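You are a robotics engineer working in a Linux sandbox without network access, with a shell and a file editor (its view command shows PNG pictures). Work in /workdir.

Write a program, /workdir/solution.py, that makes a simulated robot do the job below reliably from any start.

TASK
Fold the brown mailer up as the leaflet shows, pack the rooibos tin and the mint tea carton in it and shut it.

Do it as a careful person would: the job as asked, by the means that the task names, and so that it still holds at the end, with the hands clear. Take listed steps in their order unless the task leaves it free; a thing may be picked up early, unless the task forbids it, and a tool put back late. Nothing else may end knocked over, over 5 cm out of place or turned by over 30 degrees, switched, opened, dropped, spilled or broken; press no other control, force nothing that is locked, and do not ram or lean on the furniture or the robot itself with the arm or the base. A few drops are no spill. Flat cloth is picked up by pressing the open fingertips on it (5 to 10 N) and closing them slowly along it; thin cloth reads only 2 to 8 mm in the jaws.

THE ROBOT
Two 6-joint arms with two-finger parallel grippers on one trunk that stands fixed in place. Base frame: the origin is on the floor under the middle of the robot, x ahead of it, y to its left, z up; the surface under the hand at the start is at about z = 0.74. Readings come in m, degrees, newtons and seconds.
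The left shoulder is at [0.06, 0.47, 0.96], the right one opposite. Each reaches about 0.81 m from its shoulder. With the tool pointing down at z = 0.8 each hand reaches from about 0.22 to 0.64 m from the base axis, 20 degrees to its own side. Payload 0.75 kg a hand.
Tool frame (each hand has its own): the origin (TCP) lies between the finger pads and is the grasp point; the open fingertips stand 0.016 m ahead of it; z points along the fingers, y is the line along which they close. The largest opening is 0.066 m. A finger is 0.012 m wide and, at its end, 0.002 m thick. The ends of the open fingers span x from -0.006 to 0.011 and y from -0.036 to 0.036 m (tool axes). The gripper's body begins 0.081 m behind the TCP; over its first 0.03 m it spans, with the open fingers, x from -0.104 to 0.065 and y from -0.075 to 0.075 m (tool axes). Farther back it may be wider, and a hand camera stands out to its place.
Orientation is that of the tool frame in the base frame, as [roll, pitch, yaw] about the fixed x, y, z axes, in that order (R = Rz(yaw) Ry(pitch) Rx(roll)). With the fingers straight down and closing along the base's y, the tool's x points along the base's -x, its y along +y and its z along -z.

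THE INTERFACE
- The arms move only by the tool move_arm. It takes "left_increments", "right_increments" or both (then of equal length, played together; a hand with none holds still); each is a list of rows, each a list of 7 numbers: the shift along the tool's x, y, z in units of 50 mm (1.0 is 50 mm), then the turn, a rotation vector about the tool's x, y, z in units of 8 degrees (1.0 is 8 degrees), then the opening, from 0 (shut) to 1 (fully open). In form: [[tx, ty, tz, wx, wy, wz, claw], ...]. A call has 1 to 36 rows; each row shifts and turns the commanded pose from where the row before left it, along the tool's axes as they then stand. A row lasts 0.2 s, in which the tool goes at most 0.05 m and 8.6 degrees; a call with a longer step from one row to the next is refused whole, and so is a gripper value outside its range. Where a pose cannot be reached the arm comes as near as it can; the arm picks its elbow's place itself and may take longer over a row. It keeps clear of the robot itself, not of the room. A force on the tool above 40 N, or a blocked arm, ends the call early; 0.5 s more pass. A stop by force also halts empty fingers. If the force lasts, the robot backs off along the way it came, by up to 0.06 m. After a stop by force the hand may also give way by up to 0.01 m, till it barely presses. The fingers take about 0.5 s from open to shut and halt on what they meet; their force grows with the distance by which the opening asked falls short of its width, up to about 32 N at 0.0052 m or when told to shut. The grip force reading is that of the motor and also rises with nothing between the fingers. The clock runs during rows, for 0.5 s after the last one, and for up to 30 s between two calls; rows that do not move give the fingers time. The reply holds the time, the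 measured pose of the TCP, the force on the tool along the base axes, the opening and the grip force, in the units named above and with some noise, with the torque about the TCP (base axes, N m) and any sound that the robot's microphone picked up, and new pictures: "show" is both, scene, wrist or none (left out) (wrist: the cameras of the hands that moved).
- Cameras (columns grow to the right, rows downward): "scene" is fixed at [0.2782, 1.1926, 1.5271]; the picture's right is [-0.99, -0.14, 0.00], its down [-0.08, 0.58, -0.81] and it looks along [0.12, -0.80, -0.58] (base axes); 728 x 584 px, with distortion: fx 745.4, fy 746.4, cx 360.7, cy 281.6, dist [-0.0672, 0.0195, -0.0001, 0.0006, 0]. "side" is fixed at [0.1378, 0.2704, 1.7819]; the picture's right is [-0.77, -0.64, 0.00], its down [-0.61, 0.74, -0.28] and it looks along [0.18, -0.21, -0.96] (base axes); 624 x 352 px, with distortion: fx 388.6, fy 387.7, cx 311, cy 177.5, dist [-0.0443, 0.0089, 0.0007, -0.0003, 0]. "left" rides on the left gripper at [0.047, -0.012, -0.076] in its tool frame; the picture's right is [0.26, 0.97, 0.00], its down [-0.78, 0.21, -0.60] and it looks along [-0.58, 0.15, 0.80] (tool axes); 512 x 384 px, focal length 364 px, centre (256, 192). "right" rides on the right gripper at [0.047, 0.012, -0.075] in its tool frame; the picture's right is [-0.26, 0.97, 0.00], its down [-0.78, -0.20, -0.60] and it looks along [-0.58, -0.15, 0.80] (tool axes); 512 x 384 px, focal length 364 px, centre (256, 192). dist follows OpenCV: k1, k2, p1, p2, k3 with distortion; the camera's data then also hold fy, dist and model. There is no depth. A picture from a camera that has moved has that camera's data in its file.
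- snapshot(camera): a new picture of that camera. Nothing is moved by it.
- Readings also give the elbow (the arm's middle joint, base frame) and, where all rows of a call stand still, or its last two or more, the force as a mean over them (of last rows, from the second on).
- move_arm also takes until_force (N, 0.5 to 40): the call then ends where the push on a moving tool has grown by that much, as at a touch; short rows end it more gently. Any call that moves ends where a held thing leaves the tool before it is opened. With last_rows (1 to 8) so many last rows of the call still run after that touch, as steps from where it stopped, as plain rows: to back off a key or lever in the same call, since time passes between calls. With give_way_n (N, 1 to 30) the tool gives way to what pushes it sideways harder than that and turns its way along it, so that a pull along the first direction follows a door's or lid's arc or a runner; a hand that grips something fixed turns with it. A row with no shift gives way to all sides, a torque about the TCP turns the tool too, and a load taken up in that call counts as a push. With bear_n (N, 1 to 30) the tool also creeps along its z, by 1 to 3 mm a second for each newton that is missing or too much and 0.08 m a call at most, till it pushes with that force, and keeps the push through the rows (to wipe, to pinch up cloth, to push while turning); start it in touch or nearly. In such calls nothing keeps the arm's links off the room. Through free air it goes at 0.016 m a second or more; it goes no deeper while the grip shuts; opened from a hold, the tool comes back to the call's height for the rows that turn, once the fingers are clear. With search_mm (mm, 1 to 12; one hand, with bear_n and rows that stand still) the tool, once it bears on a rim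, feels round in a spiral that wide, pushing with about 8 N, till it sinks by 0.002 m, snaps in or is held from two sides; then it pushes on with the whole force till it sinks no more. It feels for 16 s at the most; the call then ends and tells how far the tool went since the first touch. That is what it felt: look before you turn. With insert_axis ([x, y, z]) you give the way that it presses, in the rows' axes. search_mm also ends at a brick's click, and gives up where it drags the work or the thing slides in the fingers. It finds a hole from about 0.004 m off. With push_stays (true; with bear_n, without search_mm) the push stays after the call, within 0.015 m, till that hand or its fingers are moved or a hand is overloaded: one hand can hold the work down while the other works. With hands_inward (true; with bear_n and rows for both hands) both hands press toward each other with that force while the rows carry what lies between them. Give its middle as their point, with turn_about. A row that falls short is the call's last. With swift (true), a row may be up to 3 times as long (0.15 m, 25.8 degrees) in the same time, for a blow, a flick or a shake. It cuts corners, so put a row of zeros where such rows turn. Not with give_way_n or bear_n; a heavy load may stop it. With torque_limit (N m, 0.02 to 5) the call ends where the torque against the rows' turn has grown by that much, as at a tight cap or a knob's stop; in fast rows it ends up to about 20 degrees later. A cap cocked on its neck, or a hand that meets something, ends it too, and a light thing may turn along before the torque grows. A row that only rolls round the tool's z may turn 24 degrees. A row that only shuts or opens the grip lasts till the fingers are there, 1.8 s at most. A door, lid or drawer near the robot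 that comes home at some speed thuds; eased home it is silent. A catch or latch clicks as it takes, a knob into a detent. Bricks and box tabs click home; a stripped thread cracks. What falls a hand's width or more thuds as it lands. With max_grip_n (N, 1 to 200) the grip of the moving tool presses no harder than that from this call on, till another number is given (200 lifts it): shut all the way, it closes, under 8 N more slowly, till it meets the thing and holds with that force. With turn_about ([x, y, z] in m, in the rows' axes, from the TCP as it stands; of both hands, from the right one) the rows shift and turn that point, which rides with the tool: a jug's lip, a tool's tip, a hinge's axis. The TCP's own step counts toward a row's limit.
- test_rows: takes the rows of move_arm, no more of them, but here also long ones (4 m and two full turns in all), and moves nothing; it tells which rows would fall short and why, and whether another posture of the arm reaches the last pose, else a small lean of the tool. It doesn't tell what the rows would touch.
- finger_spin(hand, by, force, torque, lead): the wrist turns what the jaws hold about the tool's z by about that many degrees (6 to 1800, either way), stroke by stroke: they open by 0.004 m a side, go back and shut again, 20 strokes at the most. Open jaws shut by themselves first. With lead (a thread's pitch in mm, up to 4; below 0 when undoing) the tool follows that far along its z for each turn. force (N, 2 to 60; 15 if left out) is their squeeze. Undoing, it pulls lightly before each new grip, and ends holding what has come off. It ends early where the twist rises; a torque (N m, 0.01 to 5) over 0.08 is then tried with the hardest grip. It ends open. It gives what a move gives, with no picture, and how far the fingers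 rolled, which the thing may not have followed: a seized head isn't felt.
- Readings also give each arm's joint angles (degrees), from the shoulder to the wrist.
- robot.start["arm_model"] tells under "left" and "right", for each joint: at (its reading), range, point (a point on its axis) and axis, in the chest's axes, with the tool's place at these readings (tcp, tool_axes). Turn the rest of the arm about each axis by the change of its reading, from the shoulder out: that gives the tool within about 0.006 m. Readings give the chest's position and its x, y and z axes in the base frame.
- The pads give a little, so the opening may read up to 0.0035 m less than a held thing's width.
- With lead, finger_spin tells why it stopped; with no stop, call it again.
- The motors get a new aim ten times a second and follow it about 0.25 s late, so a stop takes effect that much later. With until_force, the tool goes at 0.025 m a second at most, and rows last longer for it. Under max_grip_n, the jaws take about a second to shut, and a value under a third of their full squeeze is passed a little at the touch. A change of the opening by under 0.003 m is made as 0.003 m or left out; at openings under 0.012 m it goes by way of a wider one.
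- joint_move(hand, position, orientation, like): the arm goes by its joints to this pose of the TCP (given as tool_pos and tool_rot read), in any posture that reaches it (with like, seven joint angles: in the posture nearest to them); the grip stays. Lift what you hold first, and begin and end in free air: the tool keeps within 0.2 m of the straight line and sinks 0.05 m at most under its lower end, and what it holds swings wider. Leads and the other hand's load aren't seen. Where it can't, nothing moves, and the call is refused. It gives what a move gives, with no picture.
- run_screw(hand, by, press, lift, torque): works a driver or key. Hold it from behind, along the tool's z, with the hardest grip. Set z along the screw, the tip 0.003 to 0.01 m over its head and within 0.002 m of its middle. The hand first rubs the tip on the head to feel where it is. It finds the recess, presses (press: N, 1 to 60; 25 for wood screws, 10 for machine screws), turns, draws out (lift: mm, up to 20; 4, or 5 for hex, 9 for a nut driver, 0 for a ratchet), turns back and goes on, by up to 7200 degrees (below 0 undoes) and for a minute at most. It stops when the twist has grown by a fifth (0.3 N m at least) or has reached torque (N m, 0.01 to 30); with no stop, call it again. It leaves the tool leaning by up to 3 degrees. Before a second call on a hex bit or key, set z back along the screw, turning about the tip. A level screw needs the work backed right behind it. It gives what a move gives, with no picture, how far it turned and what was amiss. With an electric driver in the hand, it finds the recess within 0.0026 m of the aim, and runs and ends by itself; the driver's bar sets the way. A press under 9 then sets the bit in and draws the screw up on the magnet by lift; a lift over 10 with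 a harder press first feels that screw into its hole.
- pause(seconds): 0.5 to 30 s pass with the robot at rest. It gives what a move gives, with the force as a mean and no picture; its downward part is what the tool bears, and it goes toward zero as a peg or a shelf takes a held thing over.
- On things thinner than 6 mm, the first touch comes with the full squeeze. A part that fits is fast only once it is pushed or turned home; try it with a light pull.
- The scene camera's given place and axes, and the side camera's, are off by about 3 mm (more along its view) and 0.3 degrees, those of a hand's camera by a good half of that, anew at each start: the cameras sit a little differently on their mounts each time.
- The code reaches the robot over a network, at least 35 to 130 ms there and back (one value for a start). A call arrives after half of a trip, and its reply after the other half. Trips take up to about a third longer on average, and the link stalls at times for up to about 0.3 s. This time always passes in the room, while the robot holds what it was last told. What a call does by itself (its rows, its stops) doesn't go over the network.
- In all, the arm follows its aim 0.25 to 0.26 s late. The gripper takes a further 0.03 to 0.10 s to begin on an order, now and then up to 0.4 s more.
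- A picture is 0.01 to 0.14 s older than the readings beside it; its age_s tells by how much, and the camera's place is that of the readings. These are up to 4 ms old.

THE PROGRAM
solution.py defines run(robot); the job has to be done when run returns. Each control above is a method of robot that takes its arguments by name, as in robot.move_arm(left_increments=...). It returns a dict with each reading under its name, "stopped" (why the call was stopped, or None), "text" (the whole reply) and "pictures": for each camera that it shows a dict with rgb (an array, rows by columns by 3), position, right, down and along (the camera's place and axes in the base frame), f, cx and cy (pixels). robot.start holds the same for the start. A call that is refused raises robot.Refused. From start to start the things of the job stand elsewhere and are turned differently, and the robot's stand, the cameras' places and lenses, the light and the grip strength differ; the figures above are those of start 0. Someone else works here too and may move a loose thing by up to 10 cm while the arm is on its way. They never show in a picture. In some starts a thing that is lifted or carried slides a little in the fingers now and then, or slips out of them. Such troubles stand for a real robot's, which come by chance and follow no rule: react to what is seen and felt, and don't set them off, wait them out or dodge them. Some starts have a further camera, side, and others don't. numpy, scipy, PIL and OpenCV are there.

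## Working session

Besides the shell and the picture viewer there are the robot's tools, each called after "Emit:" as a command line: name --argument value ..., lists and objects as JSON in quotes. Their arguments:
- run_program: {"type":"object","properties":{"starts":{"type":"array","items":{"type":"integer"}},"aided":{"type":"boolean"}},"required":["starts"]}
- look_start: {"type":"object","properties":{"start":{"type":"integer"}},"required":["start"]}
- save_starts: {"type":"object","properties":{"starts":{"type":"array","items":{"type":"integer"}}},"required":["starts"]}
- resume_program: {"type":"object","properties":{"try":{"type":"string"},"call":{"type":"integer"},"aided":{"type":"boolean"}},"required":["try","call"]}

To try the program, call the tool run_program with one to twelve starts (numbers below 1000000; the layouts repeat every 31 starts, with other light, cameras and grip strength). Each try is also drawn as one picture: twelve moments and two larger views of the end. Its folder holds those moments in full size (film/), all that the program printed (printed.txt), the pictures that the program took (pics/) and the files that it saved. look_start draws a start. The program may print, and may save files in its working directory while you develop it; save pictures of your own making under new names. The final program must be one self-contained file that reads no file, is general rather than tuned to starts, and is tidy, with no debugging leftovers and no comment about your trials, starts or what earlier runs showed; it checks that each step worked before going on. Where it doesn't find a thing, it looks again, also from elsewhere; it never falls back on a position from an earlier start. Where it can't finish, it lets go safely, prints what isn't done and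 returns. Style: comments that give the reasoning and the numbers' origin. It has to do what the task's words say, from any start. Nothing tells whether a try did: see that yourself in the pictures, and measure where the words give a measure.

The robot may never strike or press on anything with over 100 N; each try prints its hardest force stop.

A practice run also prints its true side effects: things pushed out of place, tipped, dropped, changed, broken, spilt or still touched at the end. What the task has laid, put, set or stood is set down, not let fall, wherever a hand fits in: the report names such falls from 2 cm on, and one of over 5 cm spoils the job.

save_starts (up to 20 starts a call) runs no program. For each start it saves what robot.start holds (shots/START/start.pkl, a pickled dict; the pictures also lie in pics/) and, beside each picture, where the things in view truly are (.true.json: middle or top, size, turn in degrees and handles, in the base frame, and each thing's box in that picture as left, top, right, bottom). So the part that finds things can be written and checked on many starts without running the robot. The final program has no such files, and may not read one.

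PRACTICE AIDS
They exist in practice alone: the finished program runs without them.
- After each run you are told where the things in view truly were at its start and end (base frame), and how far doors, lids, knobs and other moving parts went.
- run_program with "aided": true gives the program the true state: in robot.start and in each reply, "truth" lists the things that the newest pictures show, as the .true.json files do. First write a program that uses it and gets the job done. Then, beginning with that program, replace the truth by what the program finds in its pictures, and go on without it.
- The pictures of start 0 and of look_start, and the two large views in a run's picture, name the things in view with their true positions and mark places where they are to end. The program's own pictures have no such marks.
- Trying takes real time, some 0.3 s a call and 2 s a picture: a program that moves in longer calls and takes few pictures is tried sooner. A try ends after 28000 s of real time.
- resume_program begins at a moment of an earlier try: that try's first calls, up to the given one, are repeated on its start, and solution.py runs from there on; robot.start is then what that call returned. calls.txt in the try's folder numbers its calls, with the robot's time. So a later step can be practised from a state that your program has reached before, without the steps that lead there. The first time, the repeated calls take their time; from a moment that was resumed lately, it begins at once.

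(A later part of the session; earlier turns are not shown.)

```bash
cd /workdir; cat src/4_sight.py
```

```text
# ---------------------------------------------------------------------------------------------------
# Sight
# ---------------------------------------------------------------------------------------------------

# Length and width of the two things to pack, and their common height, measured in pictures of them.
GOODS = {'rooibos tin': (0.080, 0.050), 'mint tea carton': (0.086, 0.046)}
GOODS_HEIGHT = 0.018
# The hand cameras' places on the tools, from the robot's description.
MOUNTS = {side: pose([0.0471, -0.0124 * sign(side), -0.0752],
                     frame([-0.5768, 0.1528 * sign(side), 0.8025], x=np.array([0.256 * sign(side), 0.9667, 0])))
          for side in SIDES}
# Three edges of the open +y finger that its camera sees, and three points that bound the finger's root.
FINGER_EDGES = np.array([[(-1.7, 33, 16.4), (7.8, 33, 16.4)], [(-1.7, 33, 16.4), (-18.2, 37.5, -30)],
                         [(7.8, 36.3, 16.4), (17.4, 55.6, -30)]]) / 1e3
FINGER_ROOT = np.array([(23, 38, -55), (-27, 40, -55), (23, 66, -55)]) / 1e3
# Maps of the table have cells of 5 mm and cover all that the arms can reach.
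CELL, MAP_CORNER = 0.005, np.array([-0.15, -0.75])
MAP = np.stack(np.meshgrid(np.arange(220), np.arange(300), indexing='ij'), -1) * CELL + MAP_CORNER


def cells(points):
    return tuple(np.clip(np.round((points[:, :2] - MAP_CORNER) / CELL), 0, np.subtract(MAP.shape[:2], 1)).astype(int).T)


def lens(picture, points):
    """Pixels (as array indices) of points given in the camera's own frame."""
    z = np.maximum(points[..., 2], 1e-3)
    x, y = points[..., 0] / z, points[..., 1] / z
    if 'dist' in picture:
        k1, k2, p1, p2, k3 = picture['dist']
        r = np.minimum(x * x + y * y, 2)
        gain = 1 + k1 * r + k2 * r ** 2 + k3 * r ** 3
        x, y = (x * gain + 2 * p1 * x * y + p2 * (r + 2 * x * x), y * gain + p1 * (r + 2 * y * y) + 2 * p2 * x * y)
    return np.stack([x * picture['f'] + picture['cx'], y * picture.get('fy', picture['f']) + picture['cy']], -1) - 0.5


def sample(image, pixels):
    return map_coordinates(image, [pixels[..., 1], pixels[..., 0]], order=1, cval=np.nan)


def paint(image, corners):
    cv2.fillPoly(image, [np.int32(corners * 8)], 1, cv2.LINE_8, 3)


def goods_corners(name):
    length, width = GOODS[name]
    return (np.array(list(np.ndindex(2, 2, 2))) - [0.5, 0.5, 0]) * [length, width, GOODS_HEIGHT]


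def normals_of(tangents):
    return np.c_[tangents[:, 1], -tangents[:, 0]] / (np.linalg.norm(tangents, axis=1)[:, None] + 1e-12)


class View:
    """A picture, the readings it was taken at, and what each of its pixels shows.

    Colours are log(red / green) and log(blue / green) less those of the green table, which takes out
    both shade and the camera's cast. The card then lies near (0.3, -0.17), the tin near (0.8, -0.05)
    and the carton near (-0.35, -0.37).
    """

    def __init__(self, name, picture, tints, q=None, width=None):
        self.name, self.picture, self.q, self.width = name, picture, q, width
        logs = np.log(cv2.GaussianBlur(picture['rgb'].astype(np.float32), (0, 0), 0.7) + 4)
        self.light, self.red = logs[..., 1], logs[..., 0] - logs[..., 1]
        colour = cv2.GaussianBlur(np.dstack([self.red, logs[..., 2] - logs[..., 1]]), (0, 0), 1.0)
        r, b = colour.transpose(2, 0, 1)
        greenish = (abs(r + 0.17) < 0.15) & (abs(r + b + 0.29) < 0.11) & (self.light > np.log(70))
        if name not in tints and greenish.mean() > 0.03:
            tints[name] = np.median(colour[greenish], 0)
        r, b = (colour - tints.get(name, (-0.14, -0.12))).transpose(2, 0, 1)
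        self.card = (r > 0.19) & (r < 0.6) & (b < -0.08) & (b > -0.6) & (self.light > np.log(30))
        self.table = (abs(r) < 0.085) & (abs(b) < 0.07) & (self.light > np.log(40))
        self.goods = {'rooibos tin': (r > 0.4) & (b > -0.22 * r), 'mint tea carton': (r < -0.12) & (b < -0.13)}
        self.fingers = self.find_fingers()
        self.label = np.float32(self.card * 1.0 - self.table) * ~self.fingers
        self.small = cv2.resize(self.label, None, fx=1 / 4, fy=1 / 4, interpolation=cv2.INTER_AREA)

    def find_fingers(self):
        """Where a hand camera's own fingers are, with a margin of 8 pixels."""
        mask = np.zeros(self.light.shape, np.uint8)
        if self.name in SIDES:
            finger = np.vstack([FINGER_EDGES.reshape(-1, 3), FINGER_ROOT]) - (OPEN - self.width) / 2 * Y
            for k in (1, -1):
                hull = cv2.convexHull(np.int32(lens(self.picture, apply(inv(MOUNTS[self.name]), finger * [1, k, 1]))))
                cv2.fillPoly(mask, [hull], 1)
                cv2.polylines(mask, [hull], True, 1, 16)
        return mask > 0

    def find_edges(self, pixels, normals, reach):
        """How far along each normal an evenly lit face of card ends, and whether it does within reach."""
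        d = np.arange(-reach - 4, reach + 2.1, 0.5)
        line = pixels[:, None] + d[None, :, None] * normals[:, None]
        aside = 1.5 * normals_of(normals)[:, None]
        light, red, card = ((sample(image, line - aside) + sample(image, line) + sample(image, line + aside)) / 3
                            for image in (self.light, self.red, np.float32(self.card)))
        i = np.arange(8, len(d) - 4)
        even = np.exp(-((light[:, i - 8] - light[:, i - 4]) / 0.12) ** 2)
        contrast = abs(light[:, i - 2] - light[:, i + 2]) + 2 * np.maximum(red[:, i - 2] - red[:, i + 2], 0)
        strength = np.nan_to_num(contrast * card[:, i - 6] * even)
        slope = np.nan_to_num(np.hypot(light[:, i - 1] - light[:, i + 1], red[:, i - 1] - red[:, i + 1]))
        peak = np.zeros(slope.shape, bool)
        peak[:, 1:-1] = (slope[:, 1:-1] >= slope[:, :-2]) & (slope[:, 1:-1] > slope[:, 2:])
        row, best = np.arange(len(pixels)), (np.minimum(strength, 0.4) * peak * np.exp(-0.5 * (d[i] / reach) ** 2)).argmax(1)
        found = peak[row, best] & (strength[row, best] > 0.09)
        best = np.clip(best, 1, len(i) - 2)
        a, b, c = (slope[row, best + k] for k in (-1, 0, 1))
        return d[i][best] + 0.25 * np.clip((a - c) / (a - 2 * b + c - 1e-9), -2, 2), found


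class World:
    """A Kalman filter over the arms' joint offsets, the cameras' mounts, and the mailer's pose and hinges.

    The hands lie some degrees from where they are read. Nearly all of that is a constant offset of each
    joint, which views of the blank from a few postures fix to within a millimetre at the fingertips.
    """
    OFFSETS = {'left': slice(0, 6), 'right': slice(12, 18)}
    CAMERAS = {'left': slice(6, 12), 'right': slice(18, 24), 'scene': slice(24, 30), 'side': slice(30, 36)}
    MAILER, ANGLES, SIZE = slice(36, 39), slice(39, 55), 55

    def __init__(self, start):
        self.chain = {side: Chain(start['arm_model'][side], start['chest position']) for side in SIDES}
        # The first doubts are the errors that the robot's description gives.
        arm = [*np.radians([1.5, 1.5, 1.5, 3, 3, 3]), 0.0012, 0.0012, 0.002, 0.003, 0.003, 0.003]
        fixed = [0.003, 0.003, 0.006, 0.006, 0.006, 0.006]
        self.x = np.zeros(self.SIZE)
        self.P = np.diag(np.square(arm * 2 + fixed * 2 + [0.1, 0.1, 0.5] + [1e-4] * len(HINGES)))

    def mailer(self, x=None):
        x, y, yaw = (self.x if x is None else x)[self.MAILER]
        return on_table(x, y, np.degrees(yaw))

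    def panels(self, x=None):
        x = self.x if x is None else x
        mailer = self.mailer(x)
        return {name: mailer @ T for name, T in fold(x[self.ANGLES]).items()}

    def slot(self, hinge):
        return self.ANGLES.start + HINGES.index(hinge)

    def angle(self, hinge):
        return np.degrees(self.x[self.slot(hinge)])

    def reset(self, i, value, doubt):
        self.P[i, :] = self.P[:, i] = 0
        self.x[i], self.P[i, i] = value, doubt ** 2

    def expect(self, angles, doubt=5):
        for hinge, angle in angles.items():
            self.reset(self.slot(hinge), np.radians(angle), np.radians(doubt))

    def expect_mailer(self, T, doubt):
        """Set the mailer's pose; it turns by about 7 radians for each metre that it is shifted by mishap."""
        values = *T[:2, 3], np.arctan2(T[1, 0], T[0, 0])
        for i, value, scale in zip(range(self.MAILER.start, self.MAILER.stop), values, (1, 1, 7)):
            self.reset(i, value, doubt * scale)

    def camera(self, view, x=None):
        x = self.x if x is None else x
        if view.name in SIDES:
            T = self.chain[view.name].fk(view.q + x[self.OFFSETS[view.name]]) @ MOUNTS[view.name]
        else:
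            T = pose(view.picture['position'], frame(view.picture['along'], x=np.array(view.picture['right'])))
        return nudged(T, x[self.CAMERAS[view.name]])

    # Coarse fit: the model's silhouette against the pixels of card and of table, at a quarter of the size.

    def silhouettes(self, views, x):
        panels = self.panels(x)
        for view in views:
            mask, to_camera = np.zeros(view.small.shape, np.uint8), inv(self.camera(view, x))
            for name, T in panels.items():
                points = apply(to_camera @ T, OUTLINES[name])
                if points[:, 2].max() > 0.02:
                    points[:, 2] = np.maximum(points[:, 2], 0.02)
                    paint(mask, (lens(view.picture, points) + 0.5) / 4 - 0.5)
            yield view, mask

    def cover(self, views, x):
        return sum((mask * view.small).sum() for view, mask in self.silhouettes(views, x))

    def mismatch(self, views, x):
        """The share of the model that lies on bare table, plus that of a band round it that shows card."""
        counts = np.zeros(4)
        for view, mask in self.silhouettes(views, x):
            core = cv2.erode(mask, np.ones((3, 3), np.uint8)) > 0
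            band = cv2.dilate(mask, np.ones((11, 11), np.uint8)) > cv2.dilate(mask, np.ones((3, 3), np.uint8))
            counts += [(view.small[core] < -0.5).sum(), (view.small[core] > 0.5).sum(),
                       (view.small[band] > 0.5).sum(), (view.small[band] < -0.5).sum()]
        if counts[1] < 100:
            return 1.0
        return counts[0] / counts[:2].sum() + counts[2] / max(counts[2:].sum(), 1)

    def search(self, views, x, rounds=8, n=100):
        """Cross-entropy search for the best cover, along those doubts that move the outline visibly."""
        root = np.linalg.cholesky(self.P + 1e-14 * np.eye(self.SIZE))
        J = np.vstack([self.jacobian(view, x, *self.edges(view, x, hide=False)) for view in views]) @ root
        if not len(J):
            return x
        _, pixels, directions = np.linalg.svd(J / np.sqrt(len(J)), full_matrices=False)
        basis = root @ directions[:max(1, (pixels > 1.5).sum())].T
        score = lambda y: self.cover(views, x + basis @ y) - 8 * y @ y
        rng, mean, spread = np.random.default_rng(0), np.zeros(basis.shape[1]), 1.5 * np.eye(basis.shape[1])
        best = mean
        for _ in range(rounds):
            top = np.array(sorted(rng.multivariate_normal(mean, spread, n), key=score)[-n // 8:])
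            move = top.mean(0) - mean
            spread = 0.35 * spread + 0.65 * np.atleast_2d(np.cov(top.T, bias=True)) + 0.3 * np.outer(move, move)
            mean = mean + move
            best = max(best, top[-1], mean, key=score)
        return x + basis @ best

    def scan(self, views, x, hinges):
        """Try each hinge over its whole range; it leaves its expected angle only for a clearly better cover."""
        x = x.copy()
        for hinge in hinges:
            i = self.slot(hinge)

            def score(angle):
                x[i] = angle
                return self.cover(views, x) - 25 * min(abs(angle - self.x[i]) / np.radians(15), 1)
            x[i] = max([self.x[i], *np.radians(np.arange(0, 121, 4))], key=score)
        return x

    # Fine fit: the model's edges against the edges in the pictures.

    def edges(self, view, x, hide=True):
        """The edge points that the view should show: place, panel, pixel and outward normal in the picture."""
        camera, panels = self.camera(view, x), self.panels(x)
        to_camera, eye = inv(camera), camera[:3, 3]
        owner, hinge = EDGES[:, :2].T.astype(int)
        poses = np.array(list(panels.values()))[owner]
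        points, along, out = (np.einsum('nij,nj->ni', poses[:, :3, :3], EDGES[:, i:i + 3]) for i in (2, 5, 8))
        points += poses[:, :3, 3]
        facing = (poses[:, :3, 2] * (eye - points)).sum(1) / np.linalg.norm(eye - points, axis=1)
        points += poses[:, :3, 2] * (np.sign(facing) * THICK / 2)[:, None]
        local = apply(to_camera, points)
        pixels = lens(view.picture, local)
        # A face seen at under 10 degrees is too thin, and a crease shows only from 35 degrees on.
        shown = ((local[:, 2] > 0.03) & (pixels > 4).all(1) & (pixels < np.subtract(view.light.shape[::-1], 5)).all(1)
                 & (abs(facing) > 0.17) & ((hinge < 0) | (abs(x[self.ANGLES][hinge]) > 0.6)))
        shown[shown] &= ~view.fingers[tuple(pixels[shown, ::-1].astype(int).T)]
        if hide:
            shown[shown] &= first_hit(panels, eye, points[shown], owner[shown]) > 1 - 0.0015 / local[shown, 2]
        points, pixels = points[shown], pixels[shown]
        along, out = (lens(view.picture, apply(to_camera, points + 1e-4 * v[shown])) - pixels for v in (along, out))
        normals = normals_of(along)
        return points, owner[shown], pixels, normals * np.sign((out * normals).sum(1))[:, None]

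    def jacobian(self, view, x, points, owner, pixels, normals):
        """By how many pixels each edge point moves along its normal for a change of each unknown."""
        camera, J = self.camera(view, x), np.zeros((len(points), self.SIZE))
        local = apply(inv(camera), points)
        gain = np.stack([((lens(view.picture, local + 1e-6 * e) - pixels) * normals).sum(1) / 1e-6
                         for e in np.eye(3)], 1) @ camera[:3, :3].T
        about = lambda axis, point: (np.cross(axis, points - point) * gain).sum(1)
        J[:, self.CAMERAS[view.name]] = -np.column_stack(
            [gain @ camera[:3, :3], *(about(axis, camera[:3, 3]) for axis in camera[:3, :3].T)])
        if view.name in SIDES:
            _, joints, axes = self.chain[view.name].place(view.q + x[self.OFFSETS[view.name]])
            J[:, self.OFFSETS[view.name]] = -np.column_stack(list(map(about, axes, joints)))
        J[:, self.MAILER] = np.c_[gain[:, :2], about(Z, self.mailer(x)[:3, 3])]
        panels = self.panels(x)
        for i, hinge in enumerate(HINGES):
            T, (_, point, axis, _) = panels[hinge], PANELS[hinge]
            J[:, self.slot(hinge)] = about(T[:3, :3] @ axis, apply(T, point)) * CARRIES[owner, i]
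        return J

    def refine(self, views, start, prior):
        """Iterated robust Kalman update. Returns how many edge points fit, the state and its covariance.

        Each picture gets a pose error of its own (0.4 mm, 0.07 degrees), so that none is trusted too far.
        """
        n, extra = self.SIZE, np.zeros(6 * len(views))
        z, z0 = np.r_[start, extra], np.r_[prior, extra]
        known = np.diag(np.r_[np.zeros(n), np.tile([0.0004] * 3 + [0.0012] * 3, len(views)) ** -2.0])
        known[:n, :n] = np.linalg.inv(self.P)
        for reach in (12, 7, 4, 3):
            rows, errors = [], []
            for i, view in enumerate(views):
                points, owner, pixels, normals = self.edges(view, z[:n])
                J = np.zeros((len(points), len(z)))
                J[:, :n] = self.jacobian(view, z[:n], points, owner, pixels, normals)
                J[:, n + 6 * i:n + 6 * i + 6] = J[:, self.CAMERAS[view.name]]
                error, found = view.find_edges(pixels + normals * (J[:, n:] @ z[n:])[:, None], normals, reach)
                rows.append(J[found])
                errors.append(error[found])
            J, error, change, scale = np.vstack(rows), np.concatenate(errors), np.zeros(len(z)), reach / 3.5
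            for _ in range(10):
                weight = (1 + ((error - J @ change) / scale) ** 2) ** -2 / max(scale, 1.2) ** 2
                information = known + J.T @ (J * weight[:, None])
                change = np.linalg.solve(information, J.T @ (weight * error) - known @ (z - z0))
            z += change
        return (abs(error - J @ change) < 1.3).sum(), z[:n], np.linalg.inv(information)[:n, :n]

    def look(self, views, hinges=(), rounds=8):
        """Fit the state to the views, if it can be made to match them. The hinges named may be anywhere."""
        fits = []
        for searching in (False, True):
            start = self.scan(views, self.x, hinges)
            if searching:
                start = self.scan(views, self.search(views, start, rounds), hinges)
            prior = self.x.copy()
            for hinge in hinges:
                prior[self.slot(hinge)] = start[self.slot(hinge)]
            count, x, P = self.refine(views, start, prior)
            fits.append((count * (1 - 3 * self.mismatch(views, x)), x, P))
        merit, x, P = max(fits, key=lambda fit: fit[0])
        good = merit > 20 and self.mismatch(views, x) < 0.1
        if good:
            self.x, self.P = x, P
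        return good

    def fit_mount(self, view):
        """The fingers' edges are fixed to the tool, so they show how its camera sits on it."""
        lines = FINGER_EDGES - (OPEN - view.width) / 2 * Y
        lines = np.concatenate([lines, lines * [1, -1, 1]])
        along = np.repeat(lines[:, 1] - lines[:, 0], 8, 0)
        points = np.repeat(lines[:, 0], 8, 0) + np.tile(np.linspace(0.15, 0.8, 8), 6)[:, None] * along
        inside = np.repeat([[0.001, 0.041, -0.005], [0.001, -0.041, -0.005]], 24, 0)
        project = lambda mount, p: lens(view.picture, apply(inv(nudged(MOUNTS[view.name], mount)), p))
        i, grey, change = self.CAMERAS[view.name], np.exp(view.light), np.zeros(self.SIZE)
        for reach in (14, 5):
            mount = (self.x + change)[i]
            pixels = project(mount, points)
            normals = normals_of(project(mount, points + 1e-3 * along) - pixels)
            normals *= np.sign(((pixels - project(mount, inside)) * normals).sum(1))[:, None]
            d = np.arange(-reach, reach, 0.25)
            grey_at = lambda k: sample(grey, pixels[:, None] + (d + k)[None, :, None] * normals[:, None])
            rise = np.nan_to_num(grey_at(0.7) - grey_at(-0.7)) * (grey_at(-3) < 90)  # the fingers are dark
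            found = rise.max(1) > 8
            J = np.zeros((found.sum(), self.SIZE))
            J[:, i] = np.stack([((project(mount + 1e-6 * e, points) - pixels) * normals).sum(1) / 1e-6
                                for e in np.eye(6)], 1)[found]
            error, weight = d[rise.argmax(1)][found] + J @ change, np.ones(len(J))
            for _ in range(6):
                P = np.linalg.inv(np.linalg.inv(self.P) + J.T @ (J * weight[:, None]) / 4)
                change = P @ (J.T @ (weight * error)) / 4
                weight = (1 + ((error - J @ change) / 1.5) ** 2) ** -2
        self.x, self.P = self.x + change, P

    # Searches over the whole table.

    def plan(self, view, image):
        """An image of the view's size, laid out as a map of the table."""
        local = apply(inv(self.camera(view)), np.dstack([MAP, np.full(MAP.shape[:2], TABLE + THICK / 2)]))
        pixels = np.float32(np.where(local[..., 2:] > 0.03, lens(view.picture, local), -9))
        return cv2.remap(np.float32(image), pixels[..., 0], pixels[..., 1], cv2.INTER_LINEAR)

    def find_blank(self, views):
        """Match the flat blank's outline, with a rim of table 30 mm wide, at every place and turn."""
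        seen, matches = np.float32(sum(self.plan(view, view.label) for view in views).clip(-1, 1)), []
        for yaw in range(-90, 91, 3):
            shape = np.zeros((131, 131), np.uint8)
            for outline in OUTLINES.values():
                paint(shape, (outline @ turn(Z, yaw).T / CELL + 65)[:, 1::-1])
            template = np.float32(2.0 * shape - cv2.dilate(shape, np.ones((13, 13), np.uint8)))
            _, match, _, (j, i) = cv2.minMaxLoc(cv2.matchTemplate(seen, template, cv2.TM_CCORR))
            matches.append((match, *MAP[i + 65, j + 65], yaw))
        self.expect_mailer(on_table(*max(matches)[1:]), 0.012)

    def find_goods(self, view, name, floor=TABLE):
        """The best fit of a thing lying at that height to a patch of its colour: (overlap, pose).

        The hull of the patch takes in the pale label. The overlap is 1 for a perfect fit.
        """
        camera, (height, width) = self.camera(view), view.light.shape
        border = np.float32([(0, 0), (width - 1, 0), (width - 1, height - 1), (0, height - 1)])
        mask = cv2.morphologyEx(np.uint8(view.goods[name]), cv2.MORPH_CLOSE, np.ones((5, 5), np.uint8))
        patches = sorted(cv2.findContours(mask, cv2.RETR_EXTERNAL, cv2.CHAIN_APPROX_SIMPLE)[0], key=cv2.contourArea)
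        lying = lambda v: pose([v[0] / 1e3, v[1] / 1e3, floor], turn(Z, v[2]))
        best = 0.0, None
        for patch in patches[-4:]:
            hull = np.float32(cv2.convexHull(patch))

            def misfit(v):
                outline = cv2.convexHull(np.float32(lens(view.picture, apply(inv(camera) @ lying(v), goods_corners(name)))))
                both = cv2.intersectConvexConvex(outline, hull)[0]
                return -both / (cv2.intersectConvexConvex(outline, border)[0] + cv2.contourArea(hull) - both)
            if cv2.contourArea(hull) < 40:
                continue
            centre = (hull[:, 0].mean(0) - [view.picture['cx'], view.picture['cy']]) / view.picture['f']
            ray = camera[:3, :3] @ [*centre, 1]
            place = camera[:3, 3] + ray * (floor + GOODS_HEIGHT / 2 - camera[2, 3]) / ray[2]
            if ray[2] > -0.1 or not (0.1 < place[0] < 0.75 and abs(place[1]) < 0.7):
                continue
            for guess in sorted(([*place[:2] * 1e3, yaw] for yaw in range(0, 180, 15)), key=misfit)[:2]:
                simplex = np.vstack([guess, guess + np.diag([10, 10, 12])])
                fit = minimize(misfit, guess, method='Nelder-Mead', options={'initial_simplex': simplex, 'xatol': 0.2})
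                best = max(best, (-fit.fun, lying(fit.x)), key=lambda b: b[0])
        return best
```

```bash
cd /workdir; cat src/5_motion.py dev/hook.py
```

```text
# ---------------------------------------------------------------------------------------------------
# Motion
# ---------------------------------------------------------------------------------------------------

# From here a hand is clear of the mailer in any state, and its camera takes in the whole of it.
WATCH = pose([0, 0.25, 0.12], tilt(-90, 25, -90))


class Hand:
    """One arm. Its poses and forces are given in the mailer's frame, and as if it were the left arm."""

    def __init__(self, bot, side):
        self.bot, self.side, self.world, self.chain = bot, side, bot.world, bot.world.chain[side]
        self.read(bot.robot.start)
        self.restart()
        self.opening = self.width

    def read(self, reply):
        R = Rotation.from_euler('xyz', reply[self.side + '_tool_rot'], degrees=True).as_matrix()
        self.measured = pose(reply[self.side + '_tool_pos'], R)
        rough = np.radians(reply[self.side + '_joint angles'])[Chain.JOINTS]
        self.reading = self.chain.ik(self.measured, rough)  # the pose is read more finely than the joints
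        self.width = reply[self.side + '_gripper_width']
        self.moment = np.array(reply[self.side + '_moment'])

    def restart(self):
        """Take the measured pose for the commanded one, as the robot does when it stops a move."""
        self.commanded, self.q, self.force, self.way = self.measured, self.reading, NO_FORCE, np.zeros(6)

    @property
    def other(self):
        return self.bot.hands[1 - SIDES.index(self.side)]

    @property
    def offsets(self):
        return self.world.x[World.OFFSETS[self.side]]

    def true_pose(self, q):
        return self.chain.fk(q + self.offsets)

    def to_base(self, T):
        return self.world.mailer() @ sided(self.side, T)

    def from_base(self, T):
        return sided(self.side, inv(self.world.mailer()) @ T)

    @property
    def now(self):
        return self.from_base(self.true_pose(self.reading))

    @property
    def post(self):
        """Where the hand watches from. It follows the mailer, but not its turn and not far aside."""
        x, y = self.world.mailer()[:2, 3]
        return self.from_base(on_table(max(x, 0.31), np.clip(y, -0.05, 0.05)) @ sided(self.side, WATCH))

    def hinge(self, name):
        """The hinge of that name; of a pair, the one on this hand's side."""
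        return name if name in HINGES else f'{self.side} {name}'

    def angle(self, name):
        return self.world.angle(self.hinge(name))

    def plan(self):
        return Plan(self)

    def commands(self, steps):
        """For each step of a plan, the poses to command (within a row's limits) and the opening.

        The joints are springs with friction, so the command leads the wanted pose by the friction's lag
        and by the deflection that gives the wanted force. That sets forces far better than they are read.
        """
        out, A = [], self.commanded
        settled = (self.q if self.force.any() else self.reading).copy()
        least = np.radians(0.08)
        for q, opening, F in steps:
            T, J = self.chain.jacobian(q)
            bend, more = (J.T @ np.r_[f, np.cross(T[:3, :3] @ TIP, f)] / STIFFNESS for f in (F, F - self.force))
            moves = abs(q - settled) > least
            self.way = np.where(moves, np.sign(q - settled), np.where(abs(more) > least, np.sign(more), self.way))
            settled[moves] = q[moves]
            B = self.chain.fk(q + self.chain.lead(q, self.way) + bend)
            distance, angle = gap(A, B)
            n = int(np.ceil(max(distance / 0.049, angle / 7.9, 1e-9)))
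            out.append([(between(A, B, (k + 1) / n), opening) for k in range(n)])
            A, self.q, self.opening, self.force = B, q, opening, F
        return out

    def row(self, T, opening):
        """The row of move_arm that takes the commanded pose to T."""
        D, self.commanded = inv(self.commanded) @ T, T
        claw = float(np.clip(opening / OPEN, 0, 1))
        return [*(D[:3, 3] / 0.05).tolist(), *(np.degrees(rotvec(D[:3, :3])) / 8).tolist(), claw]


class Plan:
    """A hand's next moves, built up by chained calls.

    Each step lasts 0.2 s and holds the joint readings to reach, the opening, and the force that the
    fingertips are to exert. An opening or a push stays until another one is given.
    """

    def __init__(self, hand):
        self.hand, self.steps = hand, []
        self.q, self.opening, self.force = hand.q, hand.opening, hand.force

    @property
    def end(self):
        return self.hand.from_base(self.hand.true_pose(self.q))

    def add(self, q, opening, force):
        self.q, self.opening, self.force = q, self.opening if opening is None else opening, force
        self.steps.append((self.q, self.opening, self.force))

    def reaching(self, T, true_q):
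        q = true_q - self.hand.offsets
        if gap(self.hand.true_pose(q), T)[0] > 2e-4 or self.hand.chain.room(q) < 2:
            raise Trouble(f'the {self.hand.side} hand cannot reach {T[:3, 3].round(3)}')
        return q

    def line(self, *targets, opening=None, push=None, step=0.025, spin=6):
        """Straight lines through the targets, by at most step, spin and 5 N at a time."""
        hand = self.hand
        for target in targets:
            A, B, F = hand.true_pose(self.q), hand.to_base(target), self.force
            G = F if push is None else hand.world.mailer()[:3, :3] @ (push * [1, sign(hand.side), 1])
            distance, angle = gap(A, B)
            n = max(1, int(np.ceil(max(distance / step, angle / spin, np.linalg.norm(G - F) / 5) - 1e-6)))
            for t in np.arange(1, n + 1) / n:
                T = between(A, B, t)
                self.add(self.reaching(T, hand.chain.ik(T, self.q + hand.offsets)), opening, F + (G - F) * t)
        return self

    def swing(self, target, opening=None):
        """Even turns of the joints to the target, slower at the end so that the arm does not overrun."""
        chain, start, T = self.hand.chain, self.q, self.hand.to_base(target)
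        change = self.reaching(T, chain.posture(T)) - start
        path = [chain.fk(start + change * t) for t in np.linspace(0, 1, 9)]
        n = int(np.ceil(8 * max(max(d / 0.04, a / 7) for d, a in map(gap, path, path[1:]))))
        done = np.cumsum([0.5] + [1] * max(n - 1, 0) + [0.5, 0.2])
        for t in done / done[-1]:
            self.add(start + change * t, opening, NO_FORCE)
        return self

    def retire(self):
        return self.swing(self.hand.post, OPEN)

    def stay(self, n, opening=None):
        for _ in range(n):
            self.add(self.q, opening, self.force)
        return self

    def by(self, x=0.0, y=0.0, z=0.0, **options):
        return self.line(shifted(self.end, x, y, z), **options)

    def back(self, distance, **options):
        return self.line(backed(self.end, distance), **options)

    def relax(self):
        return self.line(self.end, push=NO_FORCE)

    def press(self, T, force):
        return self.line(shifted(T, z=0.006), T, step=0.01).line(T, push=-force * Z)

    def run(self, **options):
        return self.hand.bot.run(self, **options)


class Bot:
    """The robot: it plays plans, takes pictures and keeps the World up to date."""

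    def __init__(self, robot):
        self.robot, self.world = robot, World(robot.start)
        self.hands = self.left, self.right = [Hand(self, side) for side in SIDES]
        self.fixed_cameras = [name for name in robot.start['pictures'] if name not in SIDES]
        self.tints, self.locked, self.views = {}, set(), []
        # Maps of where bare table has been seen, and of where either that or card has.
        self.bare, self.clear = np.zeros((2, *MAP.shape[:2]), bool)

    def call(self, control, **arguments):
        try:
            reply = getattr(self.robot, control)(**arguments)
        except self.robot.Refused as refusal:
            raise Unfinished(f'the robot refused a call: {refusal}')
        for hand in self.hands:
            hand.read(reply)
        return reply

    def clearance(self, plans, alone=False):
        """The least room between a hand and the table, the robot's plate or (unless alone) the other hand."""
        steps = {hand: [(hand.q, hand.opening, None)] for hand in self.hands}
        steps.update({plan.hand: plan.steps for plan in plans})
        least = np.inf
        for i in range(max(map(len, steps.values()))):
            places = {hand: (hand.side, hand.true_pose(q), opening) for hand, own in steps.items()
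                      for q, opening, _ in [own[min(i, len(own) - 1)]]}
            for hand, (side, T, opening) in places.items():
                points = apply(T, hand_points(side, opening))
                if any(plan.hand is hand for plan in plans):
                    least = min(least, distance_to_plate(points), points[:BODY_POINTS, 2].min() - TABLE)
                if not alone:
                    least = min(least, distance_to_hand(points, *places[hand.other]))
        return least

    def room_to_card(self, hand, q, opening, standing=False):
        """The room between a hand and the mailer, or only those of its parts that stand off the table."""
        card = np.vstack([apply(T, CARD_POINTS[name]) for name, T in self.world.panels().items()])
        card = card[card[:, 2] > TABLE + 0.01] if standing else card
        return distance_to_hand(card, hand.side, hand.true_pose(q), opening) if len(card) else np.inf

    def run(self, *plans, carrying=False, **options):
        """Play the plans together. Returns the number of clicks heard."""
        if self.clearance(plans) < -0.002:
            raise Trouble('a hand would run into the robot or the table')
        hands, n, aims, clicks = [plan.hand for plan in plans], max(len(plan.steps) for plan in plans), [], 0
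        commands = [plan.hand.commands(plan.steps + plan.steps[-1:] * (n - len(plan.steps))) for plan in plans]
        for step in zip(*commands):
            aims += [[poses[min(k, len(poses) - 1)] for poses in step] for k in range(max(map(len, step)))]
        while aims:
            reply = self.call('move_arm', **options, **{
                hand.side + '_increments': [hand.row(*aim[i]) for aim in aims[:36]] for i, hand in enumerate(hands)})
            clicks += reply.get('heard', '').count('click')
            stop = reply['stopped']
            if not stop:
                aims = aims[36:]
            elif 'left the tool' in stop and not carrying:
                # Card that slides between closing jaws counts as lost; the move is taken up where it ended.
                aims = aims[int(re.search(r'row (\d+)', stop).group(1)) - 1:]
                aims[:1] = [[(between(hand.measured, T, t), opening) for hand, (T, opening) in zip(hands, aims[0])]
                            for t in (0.33, 0.67, 1)]
                for hand in hands:
                    hand.commanded = hand.measured
            else:
                for hand in hands if 'left the tool' in stop else self.hands:
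                    hand.restart()
                raise Trouble(stop)
        return clicks

    def view(self, name, picture):
        hand = dict(zip(SIDES, self.hands)).get(name)
        return View(name, picture, self.tints, *((hand.reading, hand.width) if hand else ()))

    def snap(self, cameras):
        self.views = [self.view(name, self.call('snapshot', camera=name)['pictures'][name]) for name in cameras]
        return self.views

    def look(self, expected={}, cameras=('left', 'right', 'scene')):
        """Find the mailer again. The hinges named should stand at the angles given, but may be anywhere.

        Any other hinge that is bent may have given by a few degrees. The mailer mostly creeps by some
        millimetres; if it is not found there, it is sought as far off as someone may have moved it.
        """
        world, views = self.world, self.snap(cameras)
        free, before = [hinge for hinge in HINGES if hinge not in self.locked], world.mailer()
        world.expect({hinge: world.angle(hinge) for hinge in free if abs(world.angle(hinge)) > 2}, 3)
        world.expect(expected, 8)
        for doubt, hinges in ((0.005, expected), (0.04, expected), (0.005, free), (0.04, free)):
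            world.expect({hinge: world.angle(hinge) for hinge in hinges}, 8)
            world.expect_mailer(before, doubt)
            if world.look(views, hinges, 6 if doubt < 0.01 else 14):
                if gap(before, world.mailer())[0] > 0.012:  # a fit from far off is rough
                    world.expect_mailer(world.mailer(), 0.005)
                    world.look(views, hinges)
                return
        raise Trouble('the mailer is not seen as expected')

    def watch(self, expected={}):
        self.run(*(hand.plan().retire().stay(2) for hand in self.hands))
        self.look(expected)

    def withdraw(self):
        """Ease off, let go, and take each hand out by the way that brushes least card."""
        self.run(*(hand.plan().relax().stay(4, min(hand.width + 0.02, OPEN)) for hand in self.hands), max_grip_n=200)
        for hand in self.hands:
            ways = []
            for back, out, up in ((0, 0, 0), (0.08, 0, 0), (0, 0, 0.09), (0, 0.08, 0.02), (0.04, 0.03, 0.08),
                                  (0, 0.03, 0), (0.12, 0, 0.02), (0, 0.06, 0.08)):
                try:
                    plan = hand.plan().back(back, step=0.01).by(y=out, z=up, step=0.01).swing(hand.post)
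                except Trouble:
                    continue
                brushed = sum(max(0.004 - self.room_to_card(hand, q, opening), 0) for q, opening, _ in plan.steps)
                if self.clearance([plan]) > -0.002:
                    ways.append((brushed, plan))
            if ways:
                min(ways, key=lambda way: way[0])[1].run()


# ===== development hook =====
import sys, pickle, inspect, traceback, time, base64, zlib
DEV=dict(n=0,log=[],last={},what='')
_TRUE={'front wall':'front','back wall':'back','lid':'lid','lid flap':'tuck','tuck flap':'tuck'}
for _s in SIDES: _TRUE.update({f'{_s} front ear':_s+' front ear',f'{_s} back ear':_s+' back ear',f'{_s} lid wing':_s+' wing',f'{_s} outer wall':_s+' outer',f'{_s} wall top':_s+' top',f'{_s} inner wall':_s+' inner'})
def _short(h): return h.replace('left ','L').replace('right ','R').replace('ront ','').replace('ack ','')
def _tag(): return [f.function for f in inspect.stack(0)[2:9] if f.function not in ('run','_run','attempt','<lambda>','<module>','<genexpr>','<listcomp>','call','_call','_one','snap','_attempt','_look') and not f.function.startswith('_')][:2]
def _truth(r):
    T={t['name']:t for t in r.get('truth',[])}; m=T.get('brown mailer')
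    return (None if m is None else (m['centre'][0]*1e3,m['centre'][1]*1e3,m['yaw']+90,m['tilt'])),{_TRUE[k[13:]]:t['now'] for k,t in T.items() if k[13:] in _TRUE and 'now' in t},T
def _changes(r):
    m,A,T=_truth(r); out=''; L=DEV['last']
    for n in GOODS:
        if n in T:
            p=(T[n]['centre'][0]*1e3,T[n]['centre'][1]*1e3,T[n]['centre'][2]*1e3-749,T[n]['yaw'])
            if n not in L or max(abs(np.subtract(p,L[n])))>3: out+=f' {n[:4]}(%.0f %.0f %.0f %.0f)'%p; L[n]=p
    if m and ('m' not in L or max(abs(np.subtract(m,L['m'])))>1.6): out+=' box(%.0f %.0f %.0f)'%m[:3]+(f' TILT{m[3]:.0f}' if m[3]>1 else ''); L['m']=m
    for h,a in A.items():
        if abs(a-L.get(h,0))>2: out+=f' {_short(h)}={a:.0f}'; L[h]=a
    return out
_call0=Bot.call
def _one(s,control,tag,kw):
    r=_call0(s,control,**kw); DEV['n']+=1
    lean=dict(r); lean['pictures']={k:{a:b for a,b in p.items() if a!='rgb'} for k,p in r.get('pictures',{}).items()}
    DEV['log'].append(dict(n=DEV['n'],tag=tag,r=lean,control=control,x=s.world.x.copy(),kw={k:v for k,v in kw.items() if 'incr' not in k})); return r
def _call(s,control,**kw):
    tag='<'.join(_tag()); rows={k:v for k,v in kw.items() if 'incr' in k}; spy=[k for f,k in SPY.items() if f in tag]
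    n=len(next(iter(rows.values()))) if rows else 1; k=spy[0] if spy and rows else 36; heard=''
    for i in range(0,n,k):
        r=_one(s,control,tag,{**kw,**{a:v[i:i+k] for a,v in rows.items()},**({'show':'both'} if spy and rows else {})}); heard+=r.get('heard','')+' '; line=''
        for h in s.hands:
            if h.side+'_increments' in rows:
                e=h.now[:3,3]-h.from_base(h.true_pose(h.q))[:3,3]; line+=f' {h.side[0]} '+' '.join('%.0f'%v for v in h.now[:3,3]*1e3)+(' e '+' '.join('%.0f'%v for v in e*1e3) if .003<abs(e).max() and n<36 and i+k>=n else '')+f' w{h.width*1e3:.1f}'
        odd={a:v for a,v in r.items() if not a.startswith(('left_','right_','chest')) and a not in ('clock','text','pictures','truth','stopped') and 'allow a turn' not in a}
        c=_changes(r)
        if line or c or odd: print(f"#{DEV['n']} {tag}{line}"+(' |'+c if c else '')+(f' ODD {odd}'[:230] if odd else ''))
        if r['stopped']:
            if i: r['stopped']=re.sub(r'row (\d+)',lambda m:f'row {int(m.group(1))+i}',r['stopped'])
            break
    r['heard']=heard; return r
Bot.call=_call
_wlook=World.look
def _look(s,views,hinges=(),rounds=8):
    before=(s.x.copy(),s.P.copy()); t=time.process_time(); ok=_wlook(s,views,hinges,rounds); m,A={},{}
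    for l in DEV['log'][-len(views):]: a,b,_=_truth(l['r']); m=a or m; A.update(b)
    p=s.x[s.MAILER]*[1e3,1e3,57.3]
    print(f"  look {'ok' if ok else 'FAILED'} {'+'.join(v.name[:2] for v in views)} mis {s.mismatch(views,s.x):.2f} {time.process_time()-t:.0f}s box(%.0f %.0f %.0f)"%tuple(p)+(' err(%.0f %.0f %.0f)'%tuple(p-m[:3]) if m else ''),*[f'{_short(h)}={s.angle(h):.0f}'+(f'/{A[h]:.0f}' if h in A else '') for h in HINGES if h in hinges or abs(s.angle(h)-A.get(h,s.angle(h)))>5])
    if DEV['log']: DEV['log'][-1].setdefault('looks',[]).append(dict(before=before,after=s.x.copy(),hinges=list(hinges),rounds=rounds,ok=ok,views=[(v.name,v.q,v.width,v.n) for v in views],tints=dict(DEV['bot'].tints)))
    return ok
World.look=_look
_view0=Bot.view
def _view(s,name,picture): v=_view0(s,name,picture); v.n=DEV['n']; return v
Bot.view=_view
_HAND=('commanded','q','force','way','opening')
def _state(b): return dict(n=DEV['n'],what=DEV['what'],x=b.world.x.copy(),P=b.world.P.copy(),bot={k:v for k,v in b.__dict__.items() if k not in ('robot','world','hands','left','right','views','things')},hands=[{k:getattr(h,k) for k in _HAND} for h in b.hands],things=[{k:(v.side if k=='hand' and v else v) for k,v in t.__dict__.items() if k!='bot'} for t in b.things])
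_attempt0=attempt
def attempt(bot,step,expected):
    print(f"== {DEV['what']} from #{DEV['n']} t={DEV['log'][-1]['r']['clock'] if DEV['log'] else 0:.0f}")
    if DEV['log']: DEV['log'][-1]['state']=zlib.compress(pickle.dumps(_state(bot)))
    _attempt0(bot,step,expected); sys.stdout.flush()
_stages0=stages
def stages(bot):
    DEV['bot']=bot; skip=None
    if STATE:
        S=pickle.loads(zlib.decompress(base64.b64decode(STATE))); DEV['n']=S['n']; skip=S['what']; bot.world.x,bot.world.P=S['x'],S['P']; bot.__dict__.update(S['bot'])
        for h,d in zip(bot.hands,S['hands']): h.__dict__.update(d)
        for t,d in zip(bot.things,S['things']): t.__dict__.update(d); t.hand=d['hand'] and bot.hands[SIDES.index(d['hand'])]
    for stage in _stages0(bot):
        if skip and stage[0]!=skip: continue
        skip=None; DEV['what']=stage[0]
        if UNTIL and UNTIL in stage[0]:
            if DEV['log']: DEV['log'][-1]['state']=zlib.compress(pickle.dumps(_state(bot)))
            print(f"== stop before {stage[0]} at #{DEV['n']}"); return
        yield stage
_run0=run
def run(robot):
    old=sys.stdout; sys.stdout=open('out.txt','w'); t=time.time()
    if STATE: robot.start.setdefault('arm_model',ARM); robot.start.setdefault('pictures',{})
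    try: _run0(robot)
    except Exception as e: print('EXC',repr(e)[:200],[f'{f.name}:{f.lineno}' for f in traceback.extract_tb(e.__traceback__)][1:8])
    finally:
        print('real',time.strftime('%H:%M:%S',time.gmtime(t)),round(time.time()-t)); pickle.dump(DEV['log'],open('log.pkl','wb')); sys.stdout.close(); sys.stdout=old
```

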